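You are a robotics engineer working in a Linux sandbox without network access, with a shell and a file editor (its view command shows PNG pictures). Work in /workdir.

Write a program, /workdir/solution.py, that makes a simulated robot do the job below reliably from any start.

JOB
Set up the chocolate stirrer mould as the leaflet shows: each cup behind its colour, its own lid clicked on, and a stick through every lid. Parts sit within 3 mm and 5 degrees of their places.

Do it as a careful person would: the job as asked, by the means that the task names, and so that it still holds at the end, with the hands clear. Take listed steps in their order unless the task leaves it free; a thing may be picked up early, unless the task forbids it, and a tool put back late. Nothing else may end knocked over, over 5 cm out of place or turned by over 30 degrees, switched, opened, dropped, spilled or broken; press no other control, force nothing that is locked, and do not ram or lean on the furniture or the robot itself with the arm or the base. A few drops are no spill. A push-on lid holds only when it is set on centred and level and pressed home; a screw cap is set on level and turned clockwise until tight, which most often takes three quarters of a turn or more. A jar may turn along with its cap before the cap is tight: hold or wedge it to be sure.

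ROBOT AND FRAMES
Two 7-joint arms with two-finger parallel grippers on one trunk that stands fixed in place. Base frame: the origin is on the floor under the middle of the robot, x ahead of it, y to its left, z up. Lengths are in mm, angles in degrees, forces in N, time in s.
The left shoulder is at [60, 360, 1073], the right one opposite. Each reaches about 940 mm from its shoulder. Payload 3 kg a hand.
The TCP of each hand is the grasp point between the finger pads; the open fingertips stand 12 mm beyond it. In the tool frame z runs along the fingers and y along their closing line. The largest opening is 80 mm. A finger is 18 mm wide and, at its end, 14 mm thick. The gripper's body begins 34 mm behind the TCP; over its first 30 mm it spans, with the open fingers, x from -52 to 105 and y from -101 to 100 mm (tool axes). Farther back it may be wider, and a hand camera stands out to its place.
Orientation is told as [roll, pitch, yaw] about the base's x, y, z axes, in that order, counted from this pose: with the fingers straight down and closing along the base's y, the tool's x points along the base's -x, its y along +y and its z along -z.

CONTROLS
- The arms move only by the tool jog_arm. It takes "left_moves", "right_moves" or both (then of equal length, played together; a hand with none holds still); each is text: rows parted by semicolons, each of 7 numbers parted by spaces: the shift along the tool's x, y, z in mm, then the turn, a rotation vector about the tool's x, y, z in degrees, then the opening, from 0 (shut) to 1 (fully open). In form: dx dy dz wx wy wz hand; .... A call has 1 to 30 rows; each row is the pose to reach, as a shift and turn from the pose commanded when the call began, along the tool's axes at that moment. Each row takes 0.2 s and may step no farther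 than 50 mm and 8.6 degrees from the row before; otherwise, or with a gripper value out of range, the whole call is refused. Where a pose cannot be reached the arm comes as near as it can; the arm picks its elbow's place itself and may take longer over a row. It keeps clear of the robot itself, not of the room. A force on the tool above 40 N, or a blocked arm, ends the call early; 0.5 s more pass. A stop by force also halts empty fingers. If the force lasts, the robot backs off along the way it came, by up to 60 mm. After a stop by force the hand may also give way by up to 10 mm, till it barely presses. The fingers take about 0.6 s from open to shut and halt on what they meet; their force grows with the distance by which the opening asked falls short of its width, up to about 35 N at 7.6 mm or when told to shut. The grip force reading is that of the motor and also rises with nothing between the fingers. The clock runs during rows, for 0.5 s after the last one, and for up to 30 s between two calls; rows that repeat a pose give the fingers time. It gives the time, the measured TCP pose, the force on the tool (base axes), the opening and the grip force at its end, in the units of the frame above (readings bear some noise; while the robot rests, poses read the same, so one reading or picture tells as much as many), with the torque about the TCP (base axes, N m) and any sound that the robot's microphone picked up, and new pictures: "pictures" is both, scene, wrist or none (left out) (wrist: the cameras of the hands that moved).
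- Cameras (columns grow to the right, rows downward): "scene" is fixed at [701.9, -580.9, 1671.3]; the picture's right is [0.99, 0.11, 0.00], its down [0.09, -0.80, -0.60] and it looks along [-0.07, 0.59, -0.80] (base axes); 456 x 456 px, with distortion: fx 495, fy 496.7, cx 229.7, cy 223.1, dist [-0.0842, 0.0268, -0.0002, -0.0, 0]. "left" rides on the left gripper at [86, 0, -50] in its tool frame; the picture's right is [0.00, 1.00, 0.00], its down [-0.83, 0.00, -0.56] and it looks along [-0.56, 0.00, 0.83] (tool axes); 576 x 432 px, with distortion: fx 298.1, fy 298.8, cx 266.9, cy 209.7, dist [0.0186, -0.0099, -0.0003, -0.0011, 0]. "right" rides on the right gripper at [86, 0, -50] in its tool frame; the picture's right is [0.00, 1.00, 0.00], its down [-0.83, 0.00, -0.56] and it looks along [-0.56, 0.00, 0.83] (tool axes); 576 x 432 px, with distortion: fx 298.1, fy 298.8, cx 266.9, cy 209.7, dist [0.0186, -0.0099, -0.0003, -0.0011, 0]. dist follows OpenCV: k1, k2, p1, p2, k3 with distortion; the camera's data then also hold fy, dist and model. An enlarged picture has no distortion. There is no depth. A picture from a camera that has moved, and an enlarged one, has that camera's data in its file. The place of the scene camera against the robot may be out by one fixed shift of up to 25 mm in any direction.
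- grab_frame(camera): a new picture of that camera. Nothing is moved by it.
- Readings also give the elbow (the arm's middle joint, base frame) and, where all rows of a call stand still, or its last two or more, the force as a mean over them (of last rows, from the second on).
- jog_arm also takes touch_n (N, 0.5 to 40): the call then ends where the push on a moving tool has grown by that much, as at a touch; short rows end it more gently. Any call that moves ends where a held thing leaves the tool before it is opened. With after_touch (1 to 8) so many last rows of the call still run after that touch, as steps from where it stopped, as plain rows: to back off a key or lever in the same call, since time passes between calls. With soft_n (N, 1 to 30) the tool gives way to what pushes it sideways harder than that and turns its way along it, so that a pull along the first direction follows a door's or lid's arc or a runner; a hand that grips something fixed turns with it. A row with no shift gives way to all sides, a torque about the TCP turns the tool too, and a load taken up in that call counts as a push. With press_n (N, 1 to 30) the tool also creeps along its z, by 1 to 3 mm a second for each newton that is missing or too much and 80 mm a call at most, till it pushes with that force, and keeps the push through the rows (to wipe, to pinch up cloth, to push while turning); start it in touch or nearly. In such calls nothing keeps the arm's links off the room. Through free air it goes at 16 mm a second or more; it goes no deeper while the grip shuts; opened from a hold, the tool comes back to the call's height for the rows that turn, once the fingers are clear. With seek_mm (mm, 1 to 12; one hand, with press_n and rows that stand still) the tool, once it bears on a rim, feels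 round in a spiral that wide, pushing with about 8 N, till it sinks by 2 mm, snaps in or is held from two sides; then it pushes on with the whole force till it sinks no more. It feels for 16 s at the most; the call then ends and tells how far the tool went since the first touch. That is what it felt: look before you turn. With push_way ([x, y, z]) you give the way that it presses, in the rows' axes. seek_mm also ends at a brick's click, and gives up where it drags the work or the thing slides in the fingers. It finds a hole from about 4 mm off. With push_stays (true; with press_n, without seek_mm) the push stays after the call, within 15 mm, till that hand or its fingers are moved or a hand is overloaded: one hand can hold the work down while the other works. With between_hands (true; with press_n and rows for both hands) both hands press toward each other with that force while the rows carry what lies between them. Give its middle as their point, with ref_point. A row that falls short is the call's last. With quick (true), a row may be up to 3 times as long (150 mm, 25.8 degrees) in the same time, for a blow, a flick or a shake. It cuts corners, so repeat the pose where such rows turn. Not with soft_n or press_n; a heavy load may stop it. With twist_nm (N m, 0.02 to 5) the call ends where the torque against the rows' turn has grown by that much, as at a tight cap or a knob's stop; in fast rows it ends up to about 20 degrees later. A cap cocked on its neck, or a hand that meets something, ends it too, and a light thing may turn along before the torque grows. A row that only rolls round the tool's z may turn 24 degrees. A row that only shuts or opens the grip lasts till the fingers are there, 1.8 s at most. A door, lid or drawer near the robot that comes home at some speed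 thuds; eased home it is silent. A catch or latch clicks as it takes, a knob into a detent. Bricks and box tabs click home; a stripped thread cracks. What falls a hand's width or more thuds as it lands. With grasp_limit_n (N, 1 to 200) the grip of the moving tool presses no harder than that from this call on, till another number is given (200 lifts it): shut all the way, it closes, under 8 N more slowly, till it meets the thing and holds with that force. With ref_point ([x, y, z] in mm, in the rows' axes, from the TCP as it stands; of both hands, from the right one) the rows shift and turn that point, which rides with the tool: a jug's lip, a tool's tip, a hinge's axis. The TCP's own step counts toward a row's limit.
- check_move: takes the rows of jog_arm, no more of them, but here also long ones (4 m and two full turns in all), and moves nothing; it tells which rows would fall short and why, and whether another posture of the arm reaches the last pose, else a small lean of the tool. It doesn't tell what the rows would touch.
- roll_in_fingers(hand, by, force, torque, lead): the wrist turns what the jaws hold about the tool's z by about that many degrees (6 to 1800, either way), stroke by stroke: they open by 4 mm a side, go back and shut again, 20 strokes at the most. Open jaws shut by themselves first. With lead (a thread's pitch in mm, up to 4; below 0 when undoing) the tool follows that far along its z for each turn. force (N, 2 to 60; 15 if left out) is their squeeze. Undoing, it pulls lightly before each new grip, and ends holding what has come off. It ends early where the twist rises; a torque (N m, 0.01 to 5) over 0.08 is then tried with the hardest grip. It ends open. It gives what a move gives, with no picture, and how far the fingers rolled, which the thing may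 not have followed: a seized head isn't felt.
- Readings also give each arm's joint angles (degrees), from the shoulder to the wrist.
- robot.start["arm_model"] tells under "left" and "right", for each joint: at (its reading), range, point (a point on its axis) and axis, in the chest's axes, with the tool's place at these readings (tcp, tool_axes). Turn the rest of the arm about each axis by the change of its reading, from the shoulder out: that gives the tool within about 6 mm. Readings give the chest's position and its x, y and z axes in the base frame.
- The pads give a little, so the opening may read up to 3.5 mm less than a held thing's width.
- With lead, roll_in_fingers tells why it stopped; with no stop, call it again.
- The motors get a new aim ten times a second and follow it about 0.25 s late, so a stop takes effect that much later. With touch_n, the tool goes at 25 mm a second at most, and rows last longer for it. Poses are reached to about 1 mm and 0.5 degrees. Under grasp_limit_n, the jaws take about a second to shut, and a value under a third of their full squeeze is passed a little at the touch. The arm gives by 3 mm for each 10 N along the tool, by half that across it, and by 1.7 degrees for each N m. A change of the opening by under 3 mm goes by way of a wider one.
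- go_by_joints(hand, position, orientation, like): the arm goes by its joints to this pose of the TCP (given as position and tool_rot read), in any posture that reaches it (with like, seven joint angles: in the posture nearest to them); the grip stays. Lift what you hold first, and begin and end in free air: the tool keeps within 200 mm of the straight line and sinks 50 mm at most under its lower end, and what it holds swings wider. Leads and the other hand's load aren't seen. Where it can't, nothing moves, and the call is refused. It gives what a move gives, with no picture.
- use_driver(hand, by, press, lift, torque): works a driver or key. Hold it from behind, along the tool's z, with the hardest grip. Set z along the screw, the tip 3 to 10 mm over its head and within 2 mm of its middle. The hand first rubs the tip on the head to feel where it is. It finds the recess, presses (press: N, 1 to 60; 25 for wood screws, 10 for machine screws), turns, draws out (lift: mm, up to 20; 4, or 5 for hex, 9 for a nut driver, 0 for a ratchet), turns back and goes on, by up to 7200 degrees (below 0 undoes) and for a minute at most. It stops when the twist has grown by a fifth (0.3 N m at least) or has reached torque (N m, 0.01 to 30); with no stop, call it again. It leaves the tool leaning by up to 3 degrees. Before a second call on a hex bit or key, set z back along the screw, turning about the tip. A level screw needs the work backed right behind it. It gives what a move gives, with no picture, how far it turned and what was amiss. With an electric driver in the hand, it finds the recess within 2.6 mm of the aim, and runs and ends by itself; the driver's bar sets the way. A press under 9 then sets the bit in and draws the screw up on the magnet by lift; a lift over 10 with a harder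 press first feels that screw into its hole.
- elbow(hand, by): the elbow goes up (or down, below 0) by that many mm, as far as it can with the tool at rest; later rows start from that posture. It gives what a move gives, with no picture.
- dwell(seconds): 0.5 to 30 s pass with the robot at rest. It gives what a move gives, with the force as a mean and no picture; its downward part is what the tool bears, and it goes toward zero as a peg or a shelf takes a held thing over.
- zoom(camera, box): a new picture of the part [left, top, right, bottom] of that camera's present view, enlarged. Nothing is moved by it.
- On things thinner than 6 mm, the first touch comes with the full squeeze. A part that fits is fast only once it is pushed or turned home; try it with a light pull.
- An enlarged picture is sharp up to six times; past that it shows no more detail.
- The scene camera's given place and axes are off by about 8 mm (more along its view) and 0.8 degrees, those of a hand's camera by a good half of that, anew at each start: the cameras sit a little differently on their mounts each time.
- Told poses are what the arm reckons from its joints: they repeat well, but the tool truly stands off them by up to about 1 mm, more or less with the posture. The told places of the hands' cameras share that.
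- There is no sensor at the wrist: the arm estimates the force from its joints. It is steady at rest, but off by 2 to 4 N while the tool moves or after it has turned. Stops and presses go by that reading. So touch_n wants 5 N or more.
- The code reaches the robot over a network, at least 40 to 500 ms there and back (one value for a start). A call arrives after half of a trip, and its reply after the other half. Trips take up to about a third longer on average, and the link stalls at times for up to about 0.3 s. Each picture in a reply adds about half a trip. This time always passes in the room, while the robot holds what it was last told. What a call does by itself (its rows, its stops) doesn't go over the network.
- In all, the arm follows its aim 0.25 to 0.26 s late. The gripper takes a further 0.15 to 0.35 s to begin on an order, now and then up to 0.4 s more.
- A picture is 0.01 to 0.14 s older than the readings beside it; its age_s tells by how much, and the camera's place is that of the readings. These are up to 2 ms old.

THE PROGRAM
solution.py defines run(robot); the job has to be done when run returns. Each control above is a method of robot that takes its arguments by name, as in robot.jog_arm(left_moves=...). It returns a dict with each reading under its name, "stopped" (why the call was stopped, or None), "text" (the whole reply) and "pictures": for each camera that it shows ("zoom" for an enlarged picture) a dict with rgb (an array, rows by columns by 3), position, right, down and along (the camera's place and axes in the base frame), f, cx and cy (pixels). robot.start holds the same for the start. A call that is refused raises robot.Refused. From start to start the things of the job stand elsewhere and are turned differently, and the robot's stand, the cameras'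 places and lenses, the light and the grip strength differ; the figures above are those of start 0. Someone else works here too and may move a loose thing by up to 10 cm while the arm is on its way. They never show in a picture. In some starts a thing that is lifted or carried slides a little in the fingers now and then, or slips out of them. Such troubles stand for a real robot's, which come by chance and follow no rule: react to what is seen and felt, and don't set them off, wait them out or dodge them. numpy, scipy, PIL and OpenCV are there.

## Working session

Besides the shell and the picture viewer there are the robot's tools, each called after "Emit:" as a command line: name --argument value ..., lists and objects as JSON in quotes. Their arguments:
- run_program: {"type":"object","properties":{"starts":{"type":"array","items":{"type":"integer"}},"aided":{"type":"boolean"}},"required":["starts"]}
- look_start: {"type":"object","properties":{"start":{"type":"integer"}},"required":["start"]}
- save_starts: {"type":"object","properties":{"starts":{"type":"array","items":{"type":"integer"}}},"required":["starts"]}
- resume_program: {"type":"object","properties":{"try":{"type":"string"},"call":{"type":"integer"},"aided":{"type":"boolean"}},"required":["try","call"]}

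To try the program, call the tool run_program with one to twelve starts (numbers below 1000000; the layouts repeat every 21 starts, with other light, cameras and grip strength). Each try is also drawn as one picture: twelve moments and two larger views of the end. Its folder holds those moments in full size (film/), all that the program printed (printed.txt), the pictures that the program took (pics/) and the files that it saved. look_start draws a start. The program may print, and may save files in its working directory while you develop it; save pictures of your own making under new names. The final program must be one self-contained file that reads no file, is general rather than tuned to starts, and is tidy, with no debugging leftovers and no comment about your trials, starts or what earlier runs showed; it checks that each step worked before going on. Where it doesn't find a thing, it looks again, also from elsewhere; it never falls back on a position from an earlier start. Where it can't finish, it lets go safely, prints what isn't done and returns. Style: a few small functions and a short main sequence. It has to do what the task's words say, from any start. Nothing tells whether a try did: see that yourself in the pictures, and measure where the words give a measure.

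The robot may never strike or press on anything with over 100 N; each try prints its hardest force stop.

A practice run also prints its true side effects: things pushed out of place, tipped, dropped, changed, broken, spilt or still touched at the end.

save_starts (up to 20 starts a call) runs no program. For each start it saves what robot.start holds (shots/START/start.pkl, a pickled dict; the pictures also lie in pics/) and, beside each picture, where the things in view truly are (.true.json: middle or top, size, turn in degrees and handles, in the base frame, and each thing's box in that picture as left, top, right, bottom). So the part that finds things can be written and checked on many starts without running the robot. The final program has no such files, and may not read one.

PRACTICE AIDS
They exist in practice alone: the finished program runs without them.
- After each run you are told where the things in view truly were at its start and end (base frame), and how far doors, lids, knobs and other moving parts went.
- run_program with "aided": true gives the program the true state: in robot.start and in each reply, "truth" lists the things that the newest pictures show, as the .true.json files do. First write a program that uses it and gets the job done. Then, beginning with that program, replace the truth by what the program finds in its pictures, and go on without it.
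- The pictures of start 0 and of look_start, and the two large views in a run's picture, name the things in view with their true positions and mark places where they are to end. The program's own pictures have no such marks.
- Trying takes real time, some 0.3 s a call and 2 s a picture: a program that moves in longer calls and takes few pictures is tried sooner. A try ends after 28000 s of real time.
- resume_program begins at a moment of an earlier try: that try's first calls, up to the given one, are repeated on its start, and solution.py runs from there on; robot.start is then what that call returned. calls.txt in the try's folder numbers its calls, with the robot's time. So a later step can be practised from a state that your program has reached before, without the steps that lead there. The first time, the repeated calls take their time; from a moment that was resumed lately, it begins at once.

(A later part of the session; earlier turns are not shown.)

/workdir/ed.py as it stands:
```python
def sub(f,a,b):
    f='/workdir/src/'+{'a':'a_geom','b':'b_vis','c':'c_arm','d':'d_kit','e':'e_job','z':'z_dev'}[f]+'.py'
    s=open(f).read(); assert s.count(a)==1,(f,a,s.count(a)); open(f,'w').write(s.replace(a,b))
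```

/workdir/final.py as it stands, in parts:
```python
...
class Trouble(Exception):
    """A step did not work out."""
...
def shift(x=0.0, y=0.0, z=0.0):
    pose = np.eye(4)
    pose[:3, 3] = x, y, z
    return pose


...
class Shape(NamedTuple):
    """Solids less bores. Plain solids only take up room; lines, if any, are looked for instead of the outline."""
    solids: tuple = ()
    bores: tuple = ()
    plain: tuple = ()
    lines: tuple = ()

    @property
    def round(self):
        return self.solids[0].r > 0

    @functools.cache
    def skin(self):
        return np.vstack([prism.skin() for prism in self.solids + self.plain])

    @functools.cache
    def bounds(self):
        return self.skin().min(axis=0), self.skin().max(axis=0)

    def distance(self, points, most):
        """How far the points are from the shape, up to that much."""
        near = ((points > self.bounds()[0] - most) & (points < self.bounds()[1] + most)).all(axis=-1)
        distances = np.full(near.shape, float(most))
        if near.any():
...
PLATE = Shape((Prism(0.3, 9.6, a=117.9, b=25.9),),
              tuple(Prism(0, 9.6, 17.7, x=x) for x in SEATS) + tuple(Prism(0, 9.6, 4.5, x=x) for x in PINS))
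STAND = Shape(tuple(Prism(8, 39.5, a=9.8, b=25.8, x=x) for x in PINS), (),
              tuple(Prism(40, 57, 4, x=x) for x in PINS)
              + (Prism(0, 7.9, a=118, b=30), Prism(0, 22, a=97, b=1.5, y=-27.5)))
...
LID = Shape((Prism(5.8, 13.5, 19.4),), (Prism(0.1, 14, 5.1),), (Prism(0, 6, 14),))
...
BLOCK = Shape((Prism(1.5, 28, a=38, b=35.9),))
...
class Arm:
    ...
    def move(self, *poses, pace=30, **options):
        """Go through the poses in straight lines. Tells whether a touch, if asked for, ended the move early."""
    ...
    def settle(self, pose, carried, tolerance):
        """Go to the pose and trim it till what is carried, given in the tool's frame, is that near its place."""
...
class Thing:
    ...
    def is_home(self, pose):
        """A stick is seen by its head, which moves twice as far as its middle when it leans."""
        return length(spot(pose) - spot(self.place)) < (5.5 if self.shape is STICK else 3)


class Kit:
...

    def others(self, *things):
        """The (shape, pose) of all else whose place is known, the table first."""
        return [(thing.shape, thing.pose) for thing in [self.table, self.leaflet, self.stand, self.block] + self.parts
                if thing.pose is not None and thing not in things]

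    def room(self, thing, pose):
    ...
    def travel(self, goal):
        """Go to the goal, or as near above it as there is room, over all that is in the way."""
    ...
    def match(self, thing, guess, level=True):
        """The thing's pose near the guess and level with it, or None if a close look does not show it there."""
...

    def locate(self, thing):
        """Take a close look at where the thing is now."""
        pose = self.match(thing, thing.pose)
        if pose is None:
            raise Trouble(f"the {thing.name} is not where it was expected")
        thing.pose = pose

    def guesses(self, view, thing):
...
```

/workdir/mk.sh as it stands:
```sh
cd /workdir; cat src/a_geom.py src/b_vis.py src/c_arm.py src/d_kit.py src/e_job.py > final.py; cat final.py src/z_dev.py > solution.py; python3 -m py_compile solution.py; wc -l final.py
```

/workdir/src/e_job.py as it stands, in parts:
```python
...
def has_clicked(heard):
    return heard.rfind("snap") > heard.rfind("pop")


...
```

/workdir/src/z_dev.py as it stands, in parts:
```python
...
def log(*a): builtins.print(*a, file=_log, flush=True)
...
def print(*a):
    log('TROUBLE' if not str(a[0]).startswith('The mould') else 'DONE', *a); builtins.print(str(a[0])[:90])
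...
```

```bash
cd /workdir && cat src/e_job.py src/z_dev.py
```

```text
# ---------------------------------------------------------------- handling the parts

class Handling(NamedTuple):
    pinch: tuple    # the point of the part where the fingertips' lowest edge goes
    width: float    # what the fingers close on
    depth: float    # how far it sinks into its place from the first contact
    spins: tuple    # turns about its axis that make no difference
    rolls: tuple    # sideways leans of the hand with which it can be fetched out of a corner


ANY_SPIN = tuple(range(0, 360, 3))
HANDLING = {PLATE: Handling((0, -6.3, 1.5), 18, 18, (0, 180), (0,)),
            CUP: Handling((0, -3, 32), 40.4, 30, ANY_SPIN, (0, 8, -8)),
            LID: Handling((0, -2, 7.7), 38.5, 6, ANY_SPIN, (0, 8, -8)),
            STICK: Handling((0, -4, 76), 14, 43, ANY_SPIN, (0,))}
TILTS = sorted(range(8, 45, 3), key=lambda tilt: abs(tilt - 20))
FINGERTIP = shift(8.5, 0, -12)
SPARE_OPENING = 10
REGRIP_COST = 20
SLIDES = [shift(z=z) @ turn(y=angle) for z in (0, 4) for angle in (0, 3, -3, 7, -7, 12, -12)]


def grasp(part, tilt, roll):
    """The tool's pose in the frame of the part it holds."""
    return hand_pose(HANDLING[part.shape].pinch - abs(roll) / 10 * UP, 90, tilt, roll) @ FINGERTIP


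def best_spin(kit, part, pose, hold, obstacles):
    """The (cost, turn about its axis) at which the part is best held at this pose."""
    handling, best = HANDLING[part.shape], (np.inf, 0)
    for strain, spin in sorted((kit.arm.strain(pose @ turn(z=spin) @ hold), spin) for spin in handling.spins):
        if strain >= best[0]:
            break
        tool = pose @ turn(z=spin) @ hold
        gaps = kit.gaps(tool, handling.width + SPARE_OPENING, obstacles)
        cost = strain + (np.maximum(8 - gaps[1:], 0) ** 2).sum()
        if gaps.min() > 0.5 and cost < best[0] and kit.arm.posture(tool) is not None:
            best = cost, spin
    return best


def plan_hold(kit, part):
    """The hold that leaves the most room where the part lies and where it goes, and whether it needs a regrip."""
    there = {tilt: best_spin(kit, part, part.place, grasp(part, tilt, 0), kit.others(part, part.base))[0]
             for tilt in TILTS}
    detour, best = min(there.values()) + REGRIP_COST, (np.inf, None, None)
    for roll, tilt in itertools.product(HANDLING[part.shape].rolls, TILTS):
        regrip = roll != 0 or there[tilt] > detour
        cost = (detour if regrip else there[tilt]) + ((tilt - 20) / 8) ** 2
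        if cost < best[0]:
            here, spin = best_spin(kit, part, part.pose, grasp(part, tilt, roll), kit.others(part))
            best = min(best, (cost + here, turn(z=spin) @ grasp(part, tilt, roll), regrip), key=lambda plan: plan[0])
    if best[0] == np.inf:
        raise Trouble(f"there is no room to take hold of the {part.name}")
    return best[1:]


def feel_load(kit):
    """Note if the fingers have shut on nothing."""
    kit.arm.rest()
    if kit.held and kit.arm.opening < 3:
        kit.held.pose, kit.held = None, None


def check_grip(kit):
    """See how the part sits between the fingers now."""
    part, arm = kit.held, kit.arm
    view = kit.look(part.shape, arm.pose @ kit.in_hand).past(kit.others(part, kit.table))
    pose, support = fit([view], part.shape, part.pose, (1, 1, 0.3, 0.3, 0.3, 1), windows=(1, 0.6, 0.4))
    needed = support + (0.02 if part.shape is STICK else 0.15)
    for slide in itertools.takewhile(lambda _: needed < 0.98, SLIDES):
        guess = arm.pose @ slide @ kit.in_hand
        trial = fit([view], part.shape, guess, (3, 1, 3, 3, 5, 3), arm.pose, (2.5, 1.5, 0.8, 0.4))
        if trial[1] > needed:
            (pose, support), needed = trial, trial[1] + 0.02
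    if support < 0.6 or arm.opening < 3:
        kit.regrip = True
        raise Trouble(f"the {part.name} has slipped in the fingers")
    part.pose, kit.in_hand = pose, inv(arm.pose) @ pose


def pick(kit, part):
    arm, handling = kit.arm, HANDLING[part.shape]
    hold, kit.regrip = plan_hold(kit, part)
    arm.ease_elbow()
    top = part.shape.bounds()[1][2] - handling.pinch[2]
    arm.asked_opening = handling.width + SPARE_OPENING
    kit.travel(backed_off(part.pose @ hold, top + 45))
    kit.locate(part)
    kit.travel(shift(z=top + 9) @ part.pose @ hold)
    kit.locate(part)
    if arm.lower(part.pose @ hold) > 3:
        raise Trouble(f"the fingers met something on the way to the {part.name}")
    arm.settle(part.pose @ hold, np.eye(4), 0.7)
    arm.grip(0)
    if abs(arm.opening + 1 - handling.width) > 3.5:
        arm.grip(handling.width + SPARE_OPENING)
        raise Trouble(f"the fingers missed the {part.name}")
    kit.held, kit.in_hand = part, inv(arm.pose) @ part.pose
    arm.move(shift(z=30 if part.shape is STICK else 10) @ arm.pose, pace=10)
    check_grip(kit)


def put(kit, base, seat, depth):
    """Carry the held part to this seat on the base, lower it in by that depth and let go."""
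    part, arm = kit.held, kit.arm
    press = 2 if base.shape is CUP else 0
    cost, spin = best_spin(kit, part, base.pose @ seat, inv(kit.in_hand), kit.others(part, part.base))
    if cost == np.inf:
        kit.regrip = True
        raise Trouble(f"there is no room to put the {part.name} on the {base.name}")

    def tool(height):
        return shift(z=height) @ base.pose @ seat @ turn(z=spin) @ inv(kit.in_hand)

    if base is not kit.table:
        kit.travel(backed_off(tool(depth), 50 if part.shape is PLATE else 20))
        kit.locate(base)
        check_grip(kit)
    kit.travel(tool(depth + 9))
    for _ in range(4):
        check_grip(kit)
        arm.settle(tool(depth + 2), kit.in_hand, 0.6)
        if arm.lower(tool(-press)) - press < 3.5:
            return let_go(kit, base.pose @ seat)
        arm.move(tool(depth + 5), pace=10)
    raise Trouble(f"the {part.name} does not go onto the {base.name}")


def let_go(kit, pose):
    """Leave the held part, which is at this pose, and see where it has come to rest."""
    part, arm = kit.held, kit.arm
    arm.grip(max(arm.opening, HANDLING[part.shape].width - 1) + 8)
    kit.held, part.pose = None, pose
    arm.move(shift(z=25) @ arm.pose, pace=10)
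    kit.travel(backed_off(arm.pose, 15))
    kit.locate(part)


def press_home(kit, lid):
    """Press on the middle of the lid with the shut fingers, harder each time, till it clicks."""
    arm = kit.arm
    holds = [hand_pose((0, 0, LID.bounds()[1][2]), 90, tilt) @ FINGERTIP for tilt in TILTS]
    (_, spin), hold = min(((best_spin(kit, lid, lid.place, hold, kit.others(lid)), hold) for hold in holds),
                          key=lambda option: option[0][0])
    tool = lid.place @ turn(z=spin) @ hold
    arm.grip(0)
    kit.travel(shift(z=10) @ tool)
    for force in (12, 22, 32):
        if not has_clicked(arm.heard):
            arm.settle(shift(z=4) @ tool, np.eye(4), 0.7)
            arm.move(shift(z=-0.4 * force) @ tool, pace=1.5, touch_n=force)
    arm.move(shift(z=25) @ tool, pace=10)
    kit.travel(backed_off(arm.pose, 15))
    kit.locate(lid)


def install(kit, part):
    """Bring the part to its place from wherever it is."""
    if kit.held is None and not part.is_home(part.pose):
        pick(kit, part)
    if kit.held and kit.regrip and part.shape is not STICK:
        put(kit, kit.table, inv(kit.table.pose) @ shift(z=1.5) @ kit.free_spot(part), 0)
        pick(kit, part)
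    if kit.held:
        kit.arm.heard = ""
        put(kit, part.base, part.seat, HANDLING[part.shape].depth)
    if part.shape is LID and part.is_home(part.pose) and not has_clicked(kit.arm.heard):
        press_home(kit, part)
        if not has_clicked(kit.arm.heard):
            raise Trouble(f"the {part.name} has not clicked")
    if not part.is_home(part.pose):
        raise Trouble(f"the {part.name} does not sit in its place")
    part.seated = True


def has_clicked(heard):
    return heard.rfind("snap") > heard.rfind("pop")


# ---------------------------------------------------------------- the job

ATTEMPTS = 6


def persevere(kit, step, *arguments):
    """Take the step; where it fails, look over the whole table and take it again."""
    for attempt in range(ATTEMPTS):
        try:
            if attempt or not kit.footholds:
                feel_load(kit)
                kit.survey()
            return step(kit, *arguments)
        except (Trouble, kit.arm.robot.Refused) as trouble:
            print(f"Setback: {trouble}")
    raise Trouble("a step failed again and again")


def get_ready(left, right):
    """Park the left hand and turn the right one round."""
    left.move(moved_to(left.pose, spot(left.pose) * (1, 1, 0) + (-40, 20, 1230)), moved_to(left.pose, (400, 450, 1230)))
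    right.move(hand_pose((560, -280, 1200), -120, 0))
    right.swing_to(VIEWPOINTS[0])


def inspect(kit):
    """The parts that a last look at the mould does not show in their places."""
    kit.travel(kit.stand.pose @ hand_pose((-25, -120, 230), 78, 34))
    kit.locate(kit.plate)
    poses = [(part, kit.match(part, part.place)) for part in kit.lids + kit.sticks]
    return [part for part, pose in poses if pose is None or not part.is_home(pose)]


def withdraw(kit):
    """Lay down whatever is still held and take the hand away."""
    feel_load(kit)
    if kit.held:
        lowest = apply(kit.arm.pose @ kit.in_hand, kit.held.shape.skin())[:, 2].min()
        tool = moved_to(kit.arm.pose, spot(kit.free_spot(kit.held)) + (kit.arm.pose[2, 3] - lowest) * UP)
        kit.travel(shift(z=20) @ tool)
        kit.arm.lower(tool)
        kit.arm.grip(kit.arm.opening + 15)
        kit.held.pose, kit.held = kit.arm.pose @ kit.in_hand, None
    kit.travel(VIEWPOINTS[0])


def run(robot):
    kit = Kit(Arm(robot, "right"))
    try:
        get_ready(Arm(robot, "left"), kit.arm)
        persevere(kit, Kit.read_labels)
        for part in kit.parts:
            persevere(kit, install, part)
        amiss = persevere(kit, inspect)
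    except (Trouble, robot.Refused) as trouble:
        print(f"Giving up: {trouble}")
        amiss = [part for part in kit.parts if not part.seated] or [kit.plate]
    print("Not in place: " + ", ".join(part.name for part in amiss) if amiss else "The mould is set up.")
    try:
        withdraw(kit)
    except (Trouble, robot.Refused) as trouble:
        print(f"The hand could not be taken clear: {trouble}")


# ================= development wrapper (not in the final file)
import pickle, builtins, time, traceback
np.set_printoptions(precision=1, suppress=True, linewidth=250)
_log = open('log.txt', 'w'); _views = []; _truth = {}
def log(*a): builtins.print(*a, file=_log, flush=True)
class Spy:
    def __init__(s, robot): s.r = robot; s.start = robot.start; s.Refused = robot.Refused; s.n = 0; s.see(robot.start, False)
    def see(s, o, say=True):
        seen = {}
        for t in o.get('truth', []):
            n = t['name'].replace(' mould', '').replace('wooden stirrer ', '')
            seen.setdefault(n, []).append((*t['centre'], t['yaw'] if ('plate' in n or 'stand' in n or 'block' in n or 'leaf' in n) else 0, t['tilt']))
        for n, v in seen.items():
            new = [x for x in v if x not in _truth.get(n, [])]
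            if new and say: log('      TRUTH', n, new)
            _truth[n] = (_truth.get(n, []) + new) if n == 'stick' else v
    def __getattr__(s, name):
        def call(**kw):
            s.n += 1
            o = getattr(s.r, name)(**kw)
            if name not in ('zoom', 'dwell', 'check_move') and 'right_position' in o:
                extra = {k: str(v)[:90] for k, v in o.items() if not k.startswith(('left', 'right', 'chest', 'stopped ')) and k not in ('text', 'pictures', 'truth', 'time_s') and v is not None}
                log('   #%d' % s.n, name[:3], 't', o['time_s'], o['right_position'], o['right_tool_rot'], 'F', o['right_ft_force'], 'op', o['right_opening'], 'q', np.round(o['right_joint angles']).astype(int).tolist(), {k: v for k, v in kw.items() if k.endswith(('_n', '_mm'))} or '', extra or '')
            s.see(o)
            return o
        return call
_init = View.__init__
def _spy_init(self, picture, correction, covers=()):
    _init(self, picture, correction, covers)
    self.id = len(_views)
    _views.append(dict(pic={**picture, 'rgb': cv2.imencode('.png', picture['rgb'])[1]}, correction=correction, tool=covers[0][1] if covers else None, opening=2 * covers[0][0].plain[1].y - 14 if covers else None, fits=[]))
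View.__init__ = _spy_init
_fit = fit
def _name(shape):
    return next((k for k, v in globals().items() if v is shape), 'PADS')
def fit(views, shape, pose, freedom, *a, **k):
    p, su = _fit(views, shape, pose, freedom, *a, **k)
    for v in views: _views[v.id]['fits'].append((_name(shape), pose, p, su)); _views[v.id]['covers'] = [(_name(s), q) for s, q in v.covers[1:]]
    return p, su
def _trace(owner, name):
    f = owner[name] if isinstance(owner, dict) else getattr(owner, name)
    def g(*a, **k):
        log('>', name, *[x.name for x in a if isinstance(x, Thing)], 'cpu %.0f' % time.process_time())
        r = f(*a, **k)
        if name == 'survey': log('table %.1f' % a[0].table.pose[2, 3]); log('  ', [(t.name, None if t.pose is None else np.round(spot(t.pose)).astype(int).tolist()) for t in [a[0].stand, a[0].leaflet] + a[0].parts if not t.seated])
        return r
    owner.__setitem__(name, g) if isinstance(owner, dict) else setattr(owner, name, g)
for _n in ('pick', 'put', 'let_go', 'press_home', 'inspect', 'withdraw'):
    if _n in globals(): _trace(globals(), _n)
_trace(Kit, 'survey')
def _seen(owner, name):
    f = owner[name] if isinstance(owner, dict) else getattr(owner, name)
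    def g(*a, **k):
        try: return f(*a, **k)
        finally:
            F = _views[-1]['fits']
            if F:
                n, _, p, su = max(F, key=lambda x: x[3]); _views[-1]['fits'] = [(n, F[0][1], p, su)]
                log('   ', name, 'v%d' % (len(_views) - 1), n, spot(p), 'd', spot(p) - spot(F[0][1]), 'lean %.1f su %.2f/%.2f n%d' % (lean(p), su, F[0][3], len(F)))
    owner.__setitem__(name, g) if isinstance(owner, dict) else setattr(owner, name, g)
_seen(Kit, 'match'); _seen(globals(), 'check_grip')
def print(*a):
    log('TROUBLE' if not str(a[0]).startswith('The mould') else 'DONE', *a); builtins.print(str(a[0])[:90])
_home = Thing.is_home
def _is_home(s, pose):
    e = inv(s.place) @ pose
    if length(spot(e)) < 15: log('HOME', s.name, spot(e), 'lean %.1f' % lean(e))
    return _home(s, pose)
Thing.is_home = _is_home
_gaps = colour_gaps
def colour_gaps(c, w):
    g = _gaps(c, w); s = sorted(g, key=g.get); log('     colour', s[0], '%.2f' % g[s[0]], s[1], '%.2f' % g[s[1]]); return g
_plan = plan_hold
def plan_hold(kit, part):
    r = _plan(kit, part); t = part.pose @ r[0]
    log('PLAN', part.name, 'heading %.0f tilt %.0f roll %.0f' % ((bearing(t[:3, 1]) + 270) % 360 - 180, 180 - lean(t), np.degrees(np.arcsin(t[2, 1]))), 'regrip', r[1], 'gaps', np.sort(kit.gaps(t, HANDLING[part.shape].width + 10, kit.others(part)))[:3])
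    return r
_run = run
def run(robot):
    try: _run(Spy(robot))
    except Exception: log(traceback.format_exc()); builtins.print(traceback.format_exc()[-150:])
    finally: pickle.dump(_views, open('views.pkl', 'wb')); log('cpu', time.process_time())
```

```bash
cd /workdir && ls runs | tail -20; ls runs/017*/ | head -30; cat sm.py; cat lg.sh; cat ed.py
```

```text
013_start7
014_start0
015_start18
015_start3
015_start5
015_start7
016_start10
016_start18
016_start4
016_start6
016_start8
016_start9
017_start11
017_start12
017_start13
017_start14
017_start15
017_start16
017_start17
017_start19
runs/017_start11/:
calls.txt
film
film.png
log.txt
pics
printed.txt
solution.py
views.pkl

runs/017_start12/:
calls.txt
film
film.png
log.txt
pics
printed.txt
solution.py
views.pkl

runs/017_start13/:
calls.txt
film
film.png
log.txt
pics
printed.txt
solution.py
views.pkl

import sys,glob,re
for d in sorted(sum((glob.glob('runs/'+a) for a in sys.argv[1:]),[])):
    L=open(d+'/log.txt').read().split('\n'); print('==',d,len(L),end=' ')
    print('snaps',sum("'snap'" in l for l in L),'stops',sum("'stopped'" in l for l in L),'done',sum(l.startswith('DONE') for l in L),*[l[:12] for l in L if l.startswith(('table','cpu'))])
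    su={}
    for l in L:
        m=re.match(r'\s+(match|check_grip) v\d+ (\w+) .* su ([\d.]+)',l)
        if m: su.setdefault(m[1][0]+m[2],[]).append(float(m[3]))
    print('   min su',*['%s %.2f'%(k,min(v)) for k,v in su.items()])
    cur=''
    for i,l in enumerate(L):
        if l.startswith('>'): cur=l[2:].split(' cpu')[0]
        if l.startswith(('TROUBLE','LOST','NOTE','> set_down','> press')) or re.match(r'\w*(Error|Trouble|Refused)',l): print('  ',i,cur,':',l[:150])
        elif 'heard' in l and "'snap'" not in l: print('  ',i,cur,':',l[l.index('heard'):][:100])
# usage: lg.sh dir from-pattern to-pattern
awk -v a="$2" -v b="$3" 'f&&$0~b{exit} $0~a{f=1} f' $1/log.txt | sed -E 's/ q \[[^]]*\]//; s/, / /g; s/ t [0-9.]+//; s/\.0([] )])/\1/g; s/ +/ /g' | cut -c1-${4:-170}
def sub(f,a,b):
    f='/workdir/src/'+{'a':'a_geom','b':'b_vis','c':'c_arm','d':'d_kit','e':'e_job','z':'z_dev'}[f]+'.py'
    s=open(f).read(); assert s.count(a)==1,(f,a,s.count(a)); open(f,'w').write(s.replace(a,b))
```

View /workdir/start0/pics/000_scene.png

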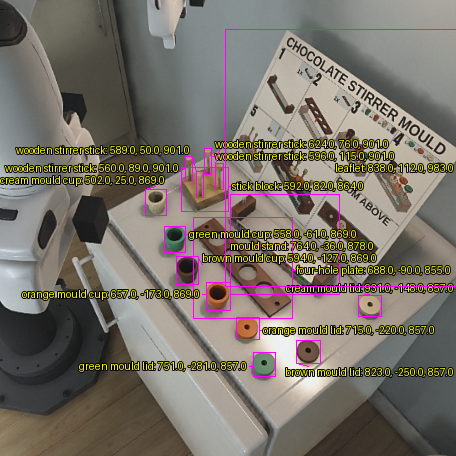

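```bash
cd /workdir && cat > th.py <<'E'
import sys,glob,re
for d in sorted(sum((glob.glob('runs/'+a) for a in sys.argv[1:]),[])):
    L=open(d+'/log.txt').read().split('\n'); out=[]
    for l in L:
        m=re.match(r'\s+match v\d+ (PLATE|STAND|BLOCK) \[\s*(\S+)\s+(\S+)\s+(\S+)\s*\] .* su ([\d.]+)',l)
        if m and float(m[5])>0.6:
            z=float(m[4]); out.append('%s%.1f'%(m[1][0],z-850-(40 if z>875 else 0)))
    print(d[5:],*out)
E
python3 th.py '016*' '017*'; sh lg.sh runs/017_start17 "> pick .* lid" "> pick stick" 150 | head -90
```

```text
016_start10 P0.2 P0.2 B1.0 S-1.0 S-1.1 P-0.4 P-0.1 S-0.8 P-0.4 P0.1 P-0.2 P-0.2 P-0.3 P-0.1
016_start18 P-0.7 P-0.7 B1.1 S-1.2 S-0.6 P-0.7 P-0.6 S-1.0 P-0.8 P-0.3 P-0.2 P-0.1 P-0.2 P-0.1
016_start4 P-0.4 P-0.5 B-0.1 S-1.6 S-1.9 P-0.5 P0.1 S-0.8 P-0.2 P0.3 P-0.1 P0.3 P0.4 P-0.6
016_start6 P-0.3 P-0.2 B0.4 S-1.4 S-1.9 P0.0 P0.5 S-0.5 P-0.2 P0.1 P-0.1 P0.1 P0.1 P-0.8
016_start8 P0.1 P0.0 B0.4 S-0.7 S-0.9 P0.7 P0.8 S-0.2 P0.4 P0.1 P-0.3 P-0.1 P0.0 P0.0
016_start9 P-0.3 P-0.3 B-0.1 S-0.9 S-1.2 P-0.7 P-0.3 S-1.0 P-0.8 P-0.3 P-0.5 P-0.2 P-0.1 P-0.4
017_start11 P-0.6 P-0.7 B-1.0 S-1.3 S-1.9 P-0.7 P-0.5 S-1.3 P-0.8 P-0.8 P-0.8 B-0.9 P-0.8 P-0.7 P-0.6 P-1.1
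017_start12 P-1.3 P-1.2 B-1.0 S-2.5 S-2.6 P-0.9 P-0.7 S-1.6 P-1.2 P-1.1 P-1.3 P-1.3 P-1.0 P-1.7 B-1.0 P-1.8
017_start13 P-0.4 P-0.4 B-0.4 S-1.4 S-1.0 P-0.3 P0.3 S-0.4 P-0.3 P0.4 P0.0 P0.2 P0.1 P-0.5
017_start14 P-1.4 P-1.5 B-2.3 S-2.3 S-0.9 P-0.1 P0.4 S-0.4 P0.1 P-0.1 P0.4 P0.3 P0.6 P-0.1
017_start15 P-1.0 P-1.0 B-0.6 S-2.1 S-1.6 P-0.3 P-0.1 S-0.8 P-0.2 P0.0 P-0.2 P0.0 P0.1 P-0.6
017_start16 P-1.1 P-1.1 B-0.8 S-2.5 S-1.5 P-0.5 P-0.1 S-1.1 P-0.6 P-0.1 P-0.6 P-0.4 P-0.3 P-0.8
017_start17 P-1.8 P-1.8 B-1.9 S-2.2 S-1.4 P-0.9 P-0.6 S-1.3 P-1.0 P-0.9 P-0.8 P-0.8 P-0.7 P-1.2 B-1.4 P-0.5
017_start19 P0.6 P0.5 B-0.8 S-0.3 S-1.0 P-0.6 P-0.3 S-0.9 P-0.9 P-0.5 P-0.6 P-1.0 P-1.0 P-0.5
> pick green lid cpu 47
PLAN green lid heading 12 tilt 26 roll 0 regrip False gaps [ 7.6 12. 12. ]
 #184 jog [715.8 -224 921.6] [0.1 25.7 -167.9] F [-0.9 0.7 1.2] op 47.7 
 colour green 0.02 cream 0.59
 match v59 LID [ 757.9 -212.8 848.9] d [-0.9 2.3 0.7] lean 0.2 su 1.00/0.26 n2
 #187 jog [758.2 -212.4 884.8] [-0.3 26.2 -168] F [-1.5 -0.3 0.4] op 47.7 
 colour green 0.04 cream 0.62
 match v60 LID [ 757.9 -212.7 849.1] d [-0. 0. 0.9] lean 0.4 su 0.98/0.98 n2
 #190 jog [757.9 -212.8 871.2] [0.3 26 -167.8] F [0.3 1.6 0.6] op 47.7 {'touch_n': 10} 
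 #191 jog [757.9 -212.8 869.9] [0.3 26 -167.7] F [1.1 1.5 0.9] op 47.7 
 #193 jog [757.9 -212.6 869.9] [0.1 25.7 -167.9] F [1.6 2.1 1.3] op 36 
 TRUTH green lid [(758 -213 857 0 0)]
 #194 jog [757.7 -212.5 879.7] [0.1 25.7 -167.9] F [-1 0.9 0.5] op 36 
 TRUTH green lid [(758 -212 867 0 0)]
 check_grip v61 LID [ 757.5 -212.7 858.3] d [ 0.2 -0.3 0.4] lean 0.1 su 0.97/0.97 n1
> put green cup cpu 50
 #197 jog [783.5 -5.9 950.1] [-0.1 25.7 -174.5] F [0 -0.2 1.1] op 36 
 TRUTH green lid [(783 -6 937 0 0)]
 colour green 0.12 cream 0.49
 match v62 CUP [825.7 -2.1 869.3] d [-1.5 -1.1 1.1] lean 0.3 su 1.00/1.00 n2
 check_grip v63 LID [783.4 -6.2 929. ] d [0.1 0.2 0.3] lean 0.1 su 0.99/0.99 n1
 #201 jog [825.9 -1.8 937.4] [0 25.8 -173.9] F [0.7 -0.4 1.8] op 35.8 
 TRUTH green lid [(826 -2 925 0 0)]
 check_grip v64 LID [826.1 -2.1 916.5] d [ 0.4 -0.2 0.3] lean 0.1 su 0.99/0.99 n1
 #204 jog [825.9 -1.8 931] [0 25.8 -174.4] F [1.5 0 2.7] op 35.8 
 TRUTH green lid [(826 -2 918 0 0)]
 #206 jog [825 -1.6 929.9] [0 25.8 -173.9] F [2.1 0.7 1.7] op 35.8 
 TRUTH green lid [(825 -2 917 0 0)]
 #208 jog [826.1 -2.1 929.5] [0 25.7 -173.9] F [1.1 0.7 2] op 35.8 
 TRUTH green lid [(826 -2 917 0 0)]
 #210 jog [825.8 -2 923.8] [-0.5 26 -174.6] F [0.8 0.7 3.5] op 35.8 {'touch_n': 10} {'heard': 'snap'}
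 TRUTH green cup [(826 -2 890 0 0)]
 TRUTH green lid [(826 -2 911 0 0)]
> let_go cpu 50
 #211 jog [825.8 -2 923] [-0.5 25.9 -174.6] F [0.6 -0.1 -1.4] op 45.9 {'heard': 'pop'}
 TRUTH green cup [(826 -2 889 0 0)]
 #212 jog [825.6 -1.7 945.2] [-0.6 25.9 -174.7] F [0 -0.4 -0.5] op 45.9 
 #213 jog [780.9 -6 960.3] [-0.5 25.9 -174.7] F [0.8 -0.4 -1.5] op 45.9 
 colour green 0.12 cream 0.50
 match v65 LID [825.9 -1.8 902.9] d [0.2 0.3 1.4] lean 0.3 su 0.91/0.91 n2
HOME green lid [-0.1 0.3 0. ] lean 0.0
> press_home green lid cpu 51
 #216 jog [780.9 -5.9 960.2] [-0.5 25.9 -174.7] F [-0.2 0.3 -0.9] op 0 
 #217 jog [827.3 -0.9 939] [0.4 26.1 -155.8] F [0.6 1.7 1] op 0 
 #218 jog [828.2 -1 933.9] [-0.1 26 -156.4] F [-0.1 0 0.8] op 0 
 #220 jog [828.2 -1 931.7] [-0.1 26.3 -156.4] F [-2 1.3 10.6] op 0 {'touch_n': 12} {'heard': 'snap'}
 TRUTH green lid [(826 -2 910 0 0)]
 #221 jog [828.3 -1 931.7] [0 26.2 -155.9] F [-3.2 -1.5 20] op 0 {'touch_n': 12} 
 #222 jog [827.4 -1.3 940] [0 25.5 -156.3] F [1.4 -1.3 -2.2] op 0 
 #223 jog [827.9 -1.9 955.3] [-0.1 26 -156.1] F [-2.3 -1.2 -1.6] op 0 
 #224 jog [786.8 -19.8 969.8] [-0.1 26 -156.1] F [1.2 -2.1 -2.6] op 0 
 colour green 0.13 cream 0.49
 match v66 LID [825.6 -2.1 902.3] d [-0.3 -0.2 0.9] lean 0.2 su 0.91/0.91 n2
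HOME green lid [-0.2 -0.1 0. ] lean 0.0
> pick orange lid cpu 51
PLAN orange lid heading 18 tilt 23 roll 0 regrip False gaps [ 7.6 12. 12. ]
 #227 jog [648.9 -184 921.7] [0 23 -162.3] F [-0.8 -1.7 -1.7] op 49 
 colour orange 0.07 cream 0.74
 match v67 LID [ 690.4 -167.8 848.7] d [-0.5 2.6 0.5] lean 0.2 su 1.00/0.29 n2
 #230 jog [691.7 -166.9 884.5] [0.1 23 -161.7] F [3.6 -2.5 -2.7] op 49 
 TRUTH orange lid [(773 -115 857 0 0)]
 match v68 LID [ 685.8 -174. 848.3] d [-4.6 -6.2 0.1] lean 0.2 su 0.11/0.01 n2
TROUBLE Setback: the orange lid is not where it was expected
> survey cpu 54
 #233 jog [649.1 -181.1 1080.4] [0.1 23 -161.7] F [1.4 -1.9 -3.5] op 49 
 #234 jog [620.3 -89.7 1190.2] [0.2 33.9 -154.9] F [-0.3 -1.7 -1.3] op 49 
 match v70 PLATE [772.3 45.4 888.8] d [-0.1 -0.9 0.6] lean 0 su 0.88/0.87 n2
 match v71 BLOCK [598.3 185.3 848.6] d [-0. 0. 0.4] lean 0 su 1.00/1.00 n2
 match v72 LID [ 688.5 -160.8 848.2] d [-1.9 7. -0. ] lean 0 su 0.04/0.04 n2
 colour cream 0.04 brown 0.54
 match v73 LID [ 878.1 -105.3 848.3] d [0. 0.1 0.1] lean 0.2 su 0.97/0.97 n2
 colour brown 0.02 cream 0.52
 match v74 LID [ 804.8 -162.4 848.4] d [0.1 0. 0.2] lean 0.3 su 0.99/0.99 n2
 match v75 STICK [598.6 219.4 854.2] d [-0. 0.5 -0. ] lean 0.1 su 0.96/0.90 n2
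 match v76 STICK [565.4 189.8 854.2] d [-0.5 0.6 -0.1] lean 0.5 su 0.83/0.82 n2
 match v77 STICK [630.6 183.3 854.2] d [-0. 0.6 -0.1] lean 0.2 su 0.81/0.81 n2
 match v78 STICK [597.7 154.6 854.2] d [-0. 0.8 -0.1] lean 0.3 su 0.83/0.82 n2
 match v79 LID [787.8 27.9 901.4] d [-2.5 -1.6 -0.1] lean 0.9 su 0.50/0.29 n2
 colour orange 0.12 cream 0.57
 colour orange 0.06 cream 0.73
 match v80 LID [ 773.2 -117.7 848.2] d [-0.5 -1.2 -0. ] lean 0.3 su 0.95/0.94 n2
table 848.2
 [('stand' [772 46 848]) ('leaflet' [801 93 848]) ('orange lid' [773 -118 848]) ('cream lid' [878 -105 848]) ('brown lid' [805 -162 848]) ('stick for 
> pick orange lid cpu 58
PLAN orange lid heading -15 tilt 23 roll 0 regrip False gaps [7.6 8.1 8.2]
 #248 jog [619.9 -89.1 1250] [0.1 33.9 -154.8] F [2.4 -1.5 -3.6] op 49 
 #249 go_ [620.4 -89.7 1249.9] [0.2 33.9 -154.9] F [-0.1 -0.9 -2.9] op 49 
 #250 jog [730.2 -106.5 921.6] [-0.2 22.8 165] F [2.2 -1.7 -0.9] op 49 
 colour orange 0.07 cream 0.70
 match v81 LID [ 773. -116.1 848.7] d [-0.2 1.6 0.5] lean 0.2 su 1.00/1.00 n2
```

```bash
cd /workdir && cat > sl.py <<'E'
import sys,glob,re,numpy as np
for d in sorted(sum((glob.glob('runs/'+a) for a in sys.argv[1:]),[])):
    L=open(d+'/log.txt').read().split('\n'); out=[]; first=False
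    for i,l in enumerate(L):
        if l.startswith('> pick'): first=True
        m=re.match(r'\s+check_grip v(\d+) (\w+) .* d \[\s*(\S+)\s+(\S+)\s+(\S+)\s*\] lean (\S+) su ([\d.]+)',l)
        if m:
            dd=np.array([float(m[k]) for k in (3,4,5)])
            if (np.linalg.norm(dd)>(2.5 if first else 1.5)) or float(m[6])>2.5: out.append('%d:v%s %s %s %s lean %s'%(i,m[1],m[2],'first' if first else '',dd,m[6]))
            first=False
    print(d[5:],*out,sep=' | ')
E
python3 sl.py '015*' '016*' '017*'
```

```text
015_start18 | 110:v35 CUP  [-1.  -1.5  0. ] lean 2.4 | 184:v47 CUP first [0.8 2.  0.6] lean 3.6 | 189:v49 CUP  [-2.1 -1.7 -0.4] lean 3.9 | 261:v63 LID  [-1.1 -0.3  0.5] lean 3.2 | 311:v71 LID  [-2.2  0.6 -2.6] lean 4.1
015_start3 | 490:v109 STICK first [ 1.9  2.3 -1.8] lean 2.4 | 496:v111 STICK  [-3.7 -1.7  0.4] lean 2.6 | 533:v116 STICK first [ 2.2  2.  -1.8] lean 3.2 | 539:v118 STICK  [-4.4 -2.1  1. ] lean 3.4 | 620:v132 STICK  [-2.7 -1.7  0.3] lean 2.3
015_start5 | 390:v91 LID first [-3.3 -1.4  0.4] lean 1.1 | 509:v110 STICK first [-1.2 -1.7 -2.1] lean 0.3 | 561:v117 STICK first [-2.  -1.9 -2.6] lean 0.3 | 601:v124 STICK first [-1.5 -1.3 -2. ] lean 0.5 | 641:v131 STICK first [-1.7 -1.3 -1.9] lean 0.2
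015_start7 | 499:v96 STICK first [ 1.6  1.4 -2. ] lean 3.0 | 505:v98 STICK  [-3.8 -1.9 -0. ] lean 3.0 | 544:v103 STICK first [-1.6 -1.1 -1.9] lean 0.3 | 585:v110 STICK first [-1.4 -1.6 -1.5] lean 0.8 | 628:v117 STICK first [-1.5 -1.4 -2. ] lean 0.4
016_start10 | 200:v51 CUP  [-0.3 -1.6 -0.5] lean 0.3 | 476:v93 STICK first [ 1.7  1.5 -2.1] lean 3.0 | 482:v95 STICK  [-4.4 -2.2  0.3] lean 3.3 | 520:v100 STICK first [ 1.4  0.9 -2.9] lean 2.7 | 526:v102 STICK  [-3.5 -2.3  0.4] lean 3.3 | 563:v107 STICK first [-1.4 -1.5 -1.9] lean 0.5 | 602:v114 STICK first [-1.9 -2.  -2.4] lean 0.6
016_start18 | 197:v49 CUP  [ 0.9 -0.3 -6. ] lean 0.8 | 364:v75 LID first [4.8 3.1 3.3] lean 3.5 | 444:v87 LID first [2.8 0.5 0.7] lean 0.6 | 488:v96 STICK  [-1.  -0.4 -1.5] lean 0.3 | 564:v108 STICK first [-1.2 -1.3 -2.2] lean 0.2 | 612:v115 STICK first [ 1.1  0.5 -2.9] lean 2.1 | 618:v117 STICK  [-2.2 -1.6  0.9] lean 2.2
016_start4 | 203:v49 CUP  [-0.4  1.6  0.4] lean 0.2 | 481:v96 STICK first [ 1.8  1.4 -2.3] lean 2.9 | 488:v98 STICK  [-4.1 -1.7  0.8] lean 3.3 | 524:v103 STICK first [-1.2 -1.7 -1.9] lean 0.6 | 563:v110 STICK first [-1.9 -1.3 -1.7] lean 0.5
016_start6 | 476:v91 STICK first [-1.1 -1.9 -1.3] lean 0.6 | 519:v98 STICK first [ 1.4  1.  -1.4] lean 2.6 | 526:v100 STICK  [-4.1 -1.4  0. ] lean 3.2 | 563:v105 STICK first [-1.3 -1.8 -1.4] lean 0.5 | 598:v112 STICK first [-1.1 -1.7 -1.6] lean 0.7
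016_start8 | 524:v103 STICK first [-1.5 -1.1 -1.7] lean 0.6 | 562:v110 STICK first [-1.9 -1.7 -1.8] lean 0.5
016_start9 | 196:v49 CUP  [ 1.7 -0.6 -0. ] lean 0.2 | 284:v63 LID  [ 0.5  0.6 -0.4] lean 2.7 | 451:v90 STICK first [-1.5 -1.2 -2.4] lean 0.4 | 502:v97 STICK first [-1.5 -1.3 -2.1] lean 0.5 | 544:v104 STICK first [-1.7 -1.4 -1.9] lean 0.3 | 551:v106 STICK  [-3.7 -2.2  0.3] lean 3.3 | 585:v111 STICK first [-1.8 -1.1 -2.1] lean 0.3
017_start11 | 469:v109 STICK first [-1.8 -1.3 -2.3] lean 0.4 | 508:v116 STICK first [-1.5 -1.3 -2.1] lean 0.4 | 548:v123 STICK first [-1.7 -1.  -1.9] lean 0.5 | 584:v130 STICK first [ 1.6  1.  -2.4] lean 2.6 | 590:v132 STICK  [-3.6 -1.6  0.3] lean 3.0
017_start12 | 446:v102 STICK first [ 1.7  1.8 -2.1] lean 2.7 | 453:v104 STICK  [-4.4 -1.9  0.7] lean 3.2 | 483:v109 STICK first [-1.7 -1.4 -1.7] lean 0.7 | 570:v123 STICK first [ 1.9  0.7 -1.9] lean 2.7 | 576:v125 STICK  [-3.5 -2.4  0.3] lean 3.0
017_start13 | 428:v89 STICK first [-1.4 -2.1 -1.3] lean 0.4 | 464:v96 STICK first [ 2.2  2.  -2.3] lean 3.2 | 470:v98 STICK  [-4.2 -2.1  0.4] lean 3.1 | 508:v103 STICK first [-4.8 -4.3 -0.2] lean 4.3 | 514:v105 STICK  [ 4.6  2.8 -1.3] lean 4.0 | 543:v110 STICK first [-1.  -1.6 -2.1] lean 0.4
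017_start14 | 199:v49 CUP  [1.5 0.1 0.5] lean 0.5 | 536:v103 STICK first [ 2.1  1.9 -0.9] lean 2.6 | 542:v105 STICK  [-2.8 -2.2  1. ] lean 2.9 | 546:v106 STICK  [ 3.3  1.9 -0.9] lean 2.8
017_start15
017_start16 | 449:v91 STICK  [-2.9 -1.5  0.5] lean 2.3 | 562:v110 STICK first [-1.4 -1.2 -1.7] lean 0.7
017_start17 | 489:v105 STICK first [ 1.7  1.4 -1.5] lean 2.4 | 496:v107 STICK  [-2.8 -1.7  0.5] lean 2.6
017_start19 | 443:v89 STICK first [-1.8 -1.8 -2.8] lean 0.4 | 481:v96 STICK first [-2.2 -2.4 -3.3] lean 0.9 | 522:v103 STICK first [-2.  -1.8 -2.9] lean 0.4 | 566:v110 STICK first [ 1.3 -0.1 -3.1] lean 3.2 | 572:v112 STICK  [-4.3 -2.3  0.3] lean 3.3
```

```bash
cd /workdir && python3 sm.py '016*' '017*' | grep -v "min su"; sed -n '186,206p' runs/016_start18/log.txt | sed -E 's/ q \[[^]]*\]//' | cut -c1-190
```

```text
== runs/016_start10 659 snaps 4 stops 1 done 1 table 850.2 cpu 96.70134
   347 press_home orange lid : > press_home orange lid cpu 65
   398 press_home cream lid : > press_home cream lid cpu 76
== runs/016_start18 669 snaps 4 stops 0 done 1 table 849.3 cpu 76.89815
== runs/016_start4 616 snaps 4 stops 0 done 1 table 849.6 cpu 79.84214
== runs/016_start6 652 snaps 4 stops 0 done 1 table 849.7 cpu 82.07625
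== runs/016_start8 621 snaps 4 stops 0 done 1 table 850.1 cpu 80.13141
== runs/016_start9 643 snaps 4 stops 1 done 1 table 849.7 cpu 84.76646
   342 press_home orange lid : > press_home orange lid cpu 59
== runs/017_start11 635 snaps 4 stops 0 done 1 table 849.4 table 849.4 cpu 83.09160
   150 pick orange cup : TROUBLE Setback: the orange cup is not where it was expected
== runs/017_start12 622 snaps 4 stops 0 done 1 table 848.7 table 848.7 cpu 81.35827
   296 pick orange lid : TROUBLE Setback: the orange lid is not where it was expected
== runs/017_start13 594 snaps 4 stops 0 done 1 table 849.6 cpu 76.72301
== runs/017_start14 633 snaps 4 stops 0 done 1 table 848.6 cpu 77.08960
== runs/017_start15 618 snaps 4 stops 0 done 1 table 849.0 cpu 76.34052
== runs/017_start16 618 snaps 4 stops 0 done 1 table 848.9 cpu 74.38108
== runs/017_start17 670 snaps 5 stops 1 done 1 table 848.2 table 848.2 cpu 87.39174
   288 let_go : heard': 'pop'}
   295 press_home green lid : > press_home green lid cpu 51
   316 pick orange lid : TROUBLE Setback: the orange lid is not where it was expected
   462 press_home brown lid : > press_home brown lid cpu 72
== runs/017_start19 623 snaps 4 stops 0 done 1 table 850.6 cpu 77.36449
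    match v46 CUP [530.  127.5 849.7] d [-0.  -0.2  0.4] lean 0.2 su 1.00/0.99 n2
   #134 jog t 181.9 [528.9, 125.8, 896.2] [0.1, 35.3, -135.0] F [1.4, 0.3, 0.0] op 50.6 {'touch_n': 10} 
   #135 jog t 182.7 [527.8, 125.5, 896.2] [-0.2, 34.9, -135.1] F [3.0, 0.2, -1.0] op 50.6  
   #137 jog t 185.4 [527.7, 125.5, 896.4] [-0.2, 34.9, -135.1] F [1.8, 0.4, -0.5] op 39.4  
      TRUTH cream cup [(530.0, 128.0, 870.0, 0, 0)]
   #138 jog t 186.3 [527.0, 125.9, 905.5] [-0.2, 34.9, -135.1] F [-0.7, -0.5, 0.5] op 39.4  
      TRUTH cream cup [(529.0, 128.0, 879.0, 0, 0)]
    check_grip v47 CUP [529.3 128.1 858.5] d [-0.2  0.2  0.3] lean 0.1 su 0.98/0.98 n1
> put plate cpu 41
   #141 jog t 192.6 [730.9, 105.3, 967.2] [0.1, 35.1, 166.9] F [1.4, -0.5, -1.4] op 38.3  
      TRUTH cream cup [(734.0, 105.0, 934.0, 0, 1)]
    match v48 PLATE [793.6  76.  889.9] d [-0.  -0.1  0.6] lean 0.0 su 0.83/0.83 n2
    check_grip v49 CUP [734.9 104.2 914.2] d [ 0.9 -0.3 -6. ] lean 0.8 su 0.98/0.39 n5
   #145 jog t 196.7 [774.4, 95.4, 961.0] [0.6, 35.4, 167.3] F [0.6, 0.3, 0.0] op 38.3  
      TRUTH cream cup [(777.0, 95.0, 928.0, 0, 0)]
    check_grip v50 CUP [778.6  94.  908.4] d [-0.   0.1  0. ] lean 0.5 su 1.00/1.00 n1
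   #148 jog t 198.8 [773.9, 96.6, 954.5] [1.4, 35.2, 167.7] F [1.3, 0.6, -1.5] op 38.3  
      TRUTH cream cup [(777.0, 96.0, 921.0, 0, 0)]
   #150 jog t 200.7 [774.4, 95.6, 953.3] [1.5, 35.2, 167.7] F [1.5, 1.0, -0.7] op 38.3  
      TRUTH cream cup [(777.0, 95.0, 920.0, 0, 0)]
   #152 jog t 202.6 [773.3, 95.2, 953.7] [0.9, 35.1, 167.9] F [2.3, 0.0, -2.2] op 38.3  
```

```bash
cd /workdir && cp -r src old/src2 && python3 - <<'E'
from ed import sub
sub('d','''    def others(self, *things):
        """The (shape, pose) of all else whose place is known, the table first."""
        return [(thing.shape, thing.pose) for thing in [self.table, self.leaflet, self.stand, self.block] + self.parts
                if thing.pose is not None and thing not in things]
''','''    @property
    def known(self):
        things = [self.table, self.leaflet, self.stand, self.block] + self.parts
        return [thing for thing in things if thing.pose is not None]

    def others(self, *things):
        """The (shape, pose) of all else whose place is known, the table first."""
        return [(thing.shape, thing.pose) for thing in self.known if thing not in things]
''')
sub('d','''    def locate(self, thing):
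        """Take a close look at where the thing is now."""
        pose = self.match(thing, thing.pose)
        if pose is None:
            raise Trouble(f"the {thing.name} is not where it was expected")
        thing.pose = pose
''','''    def locate(self, thing, level=True):
        """Take a close look at where the thing is now. If it is not taken as level, its height corrects all others."""
        pose = self.match(thing, thing.pose, level)
        if pose is None:
            raise Trouble(f"the {thing.name} is not where it was expected")
        rise = shift(z=pose[2, 3] - thing.pose[2, 3])
        for other in self.known:
            other.loose = None if other.seated else rise @ other.loose
        thing.pose = pose
''')
sub('e','''    kit.travel(shift(z=top + 9) @ part.pose @ hold)
    kit.locate(part)
''','''    kit.travel(shift(z=top + 9) @ part.pose @ hold)
    kit.locate(part, level=part is not kit.plate)
''')
sub('e','''    for force in (12, 22, 32):
        if not has_clicked(arm.heard):
            arm.settle(shift(z=4) @ tool, np.eye(4), 0.7)
            arm.move(shift(z=-0.4 * force) @ tool, pace=1.5, touch_n=force)
''','''    for force in (12, 22, 32):
        arm.settle(shift(z=4) @ tool, np.eye(4), 0.7)
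        arm.move(shift(z=-0.4 * force) @ tool, pace=1.5, touch_n=force)
        if has_clicked(arm.heard):
            break
''')
sub('e','''    if part.shape is LID and part.is_home(part.pose) and not has_clicked(kit.arm.heard):''','''    if part.shape is LID and part.is_home(part.pose):''')
E
sh mk.sh
```

```text
1041 final.py
```

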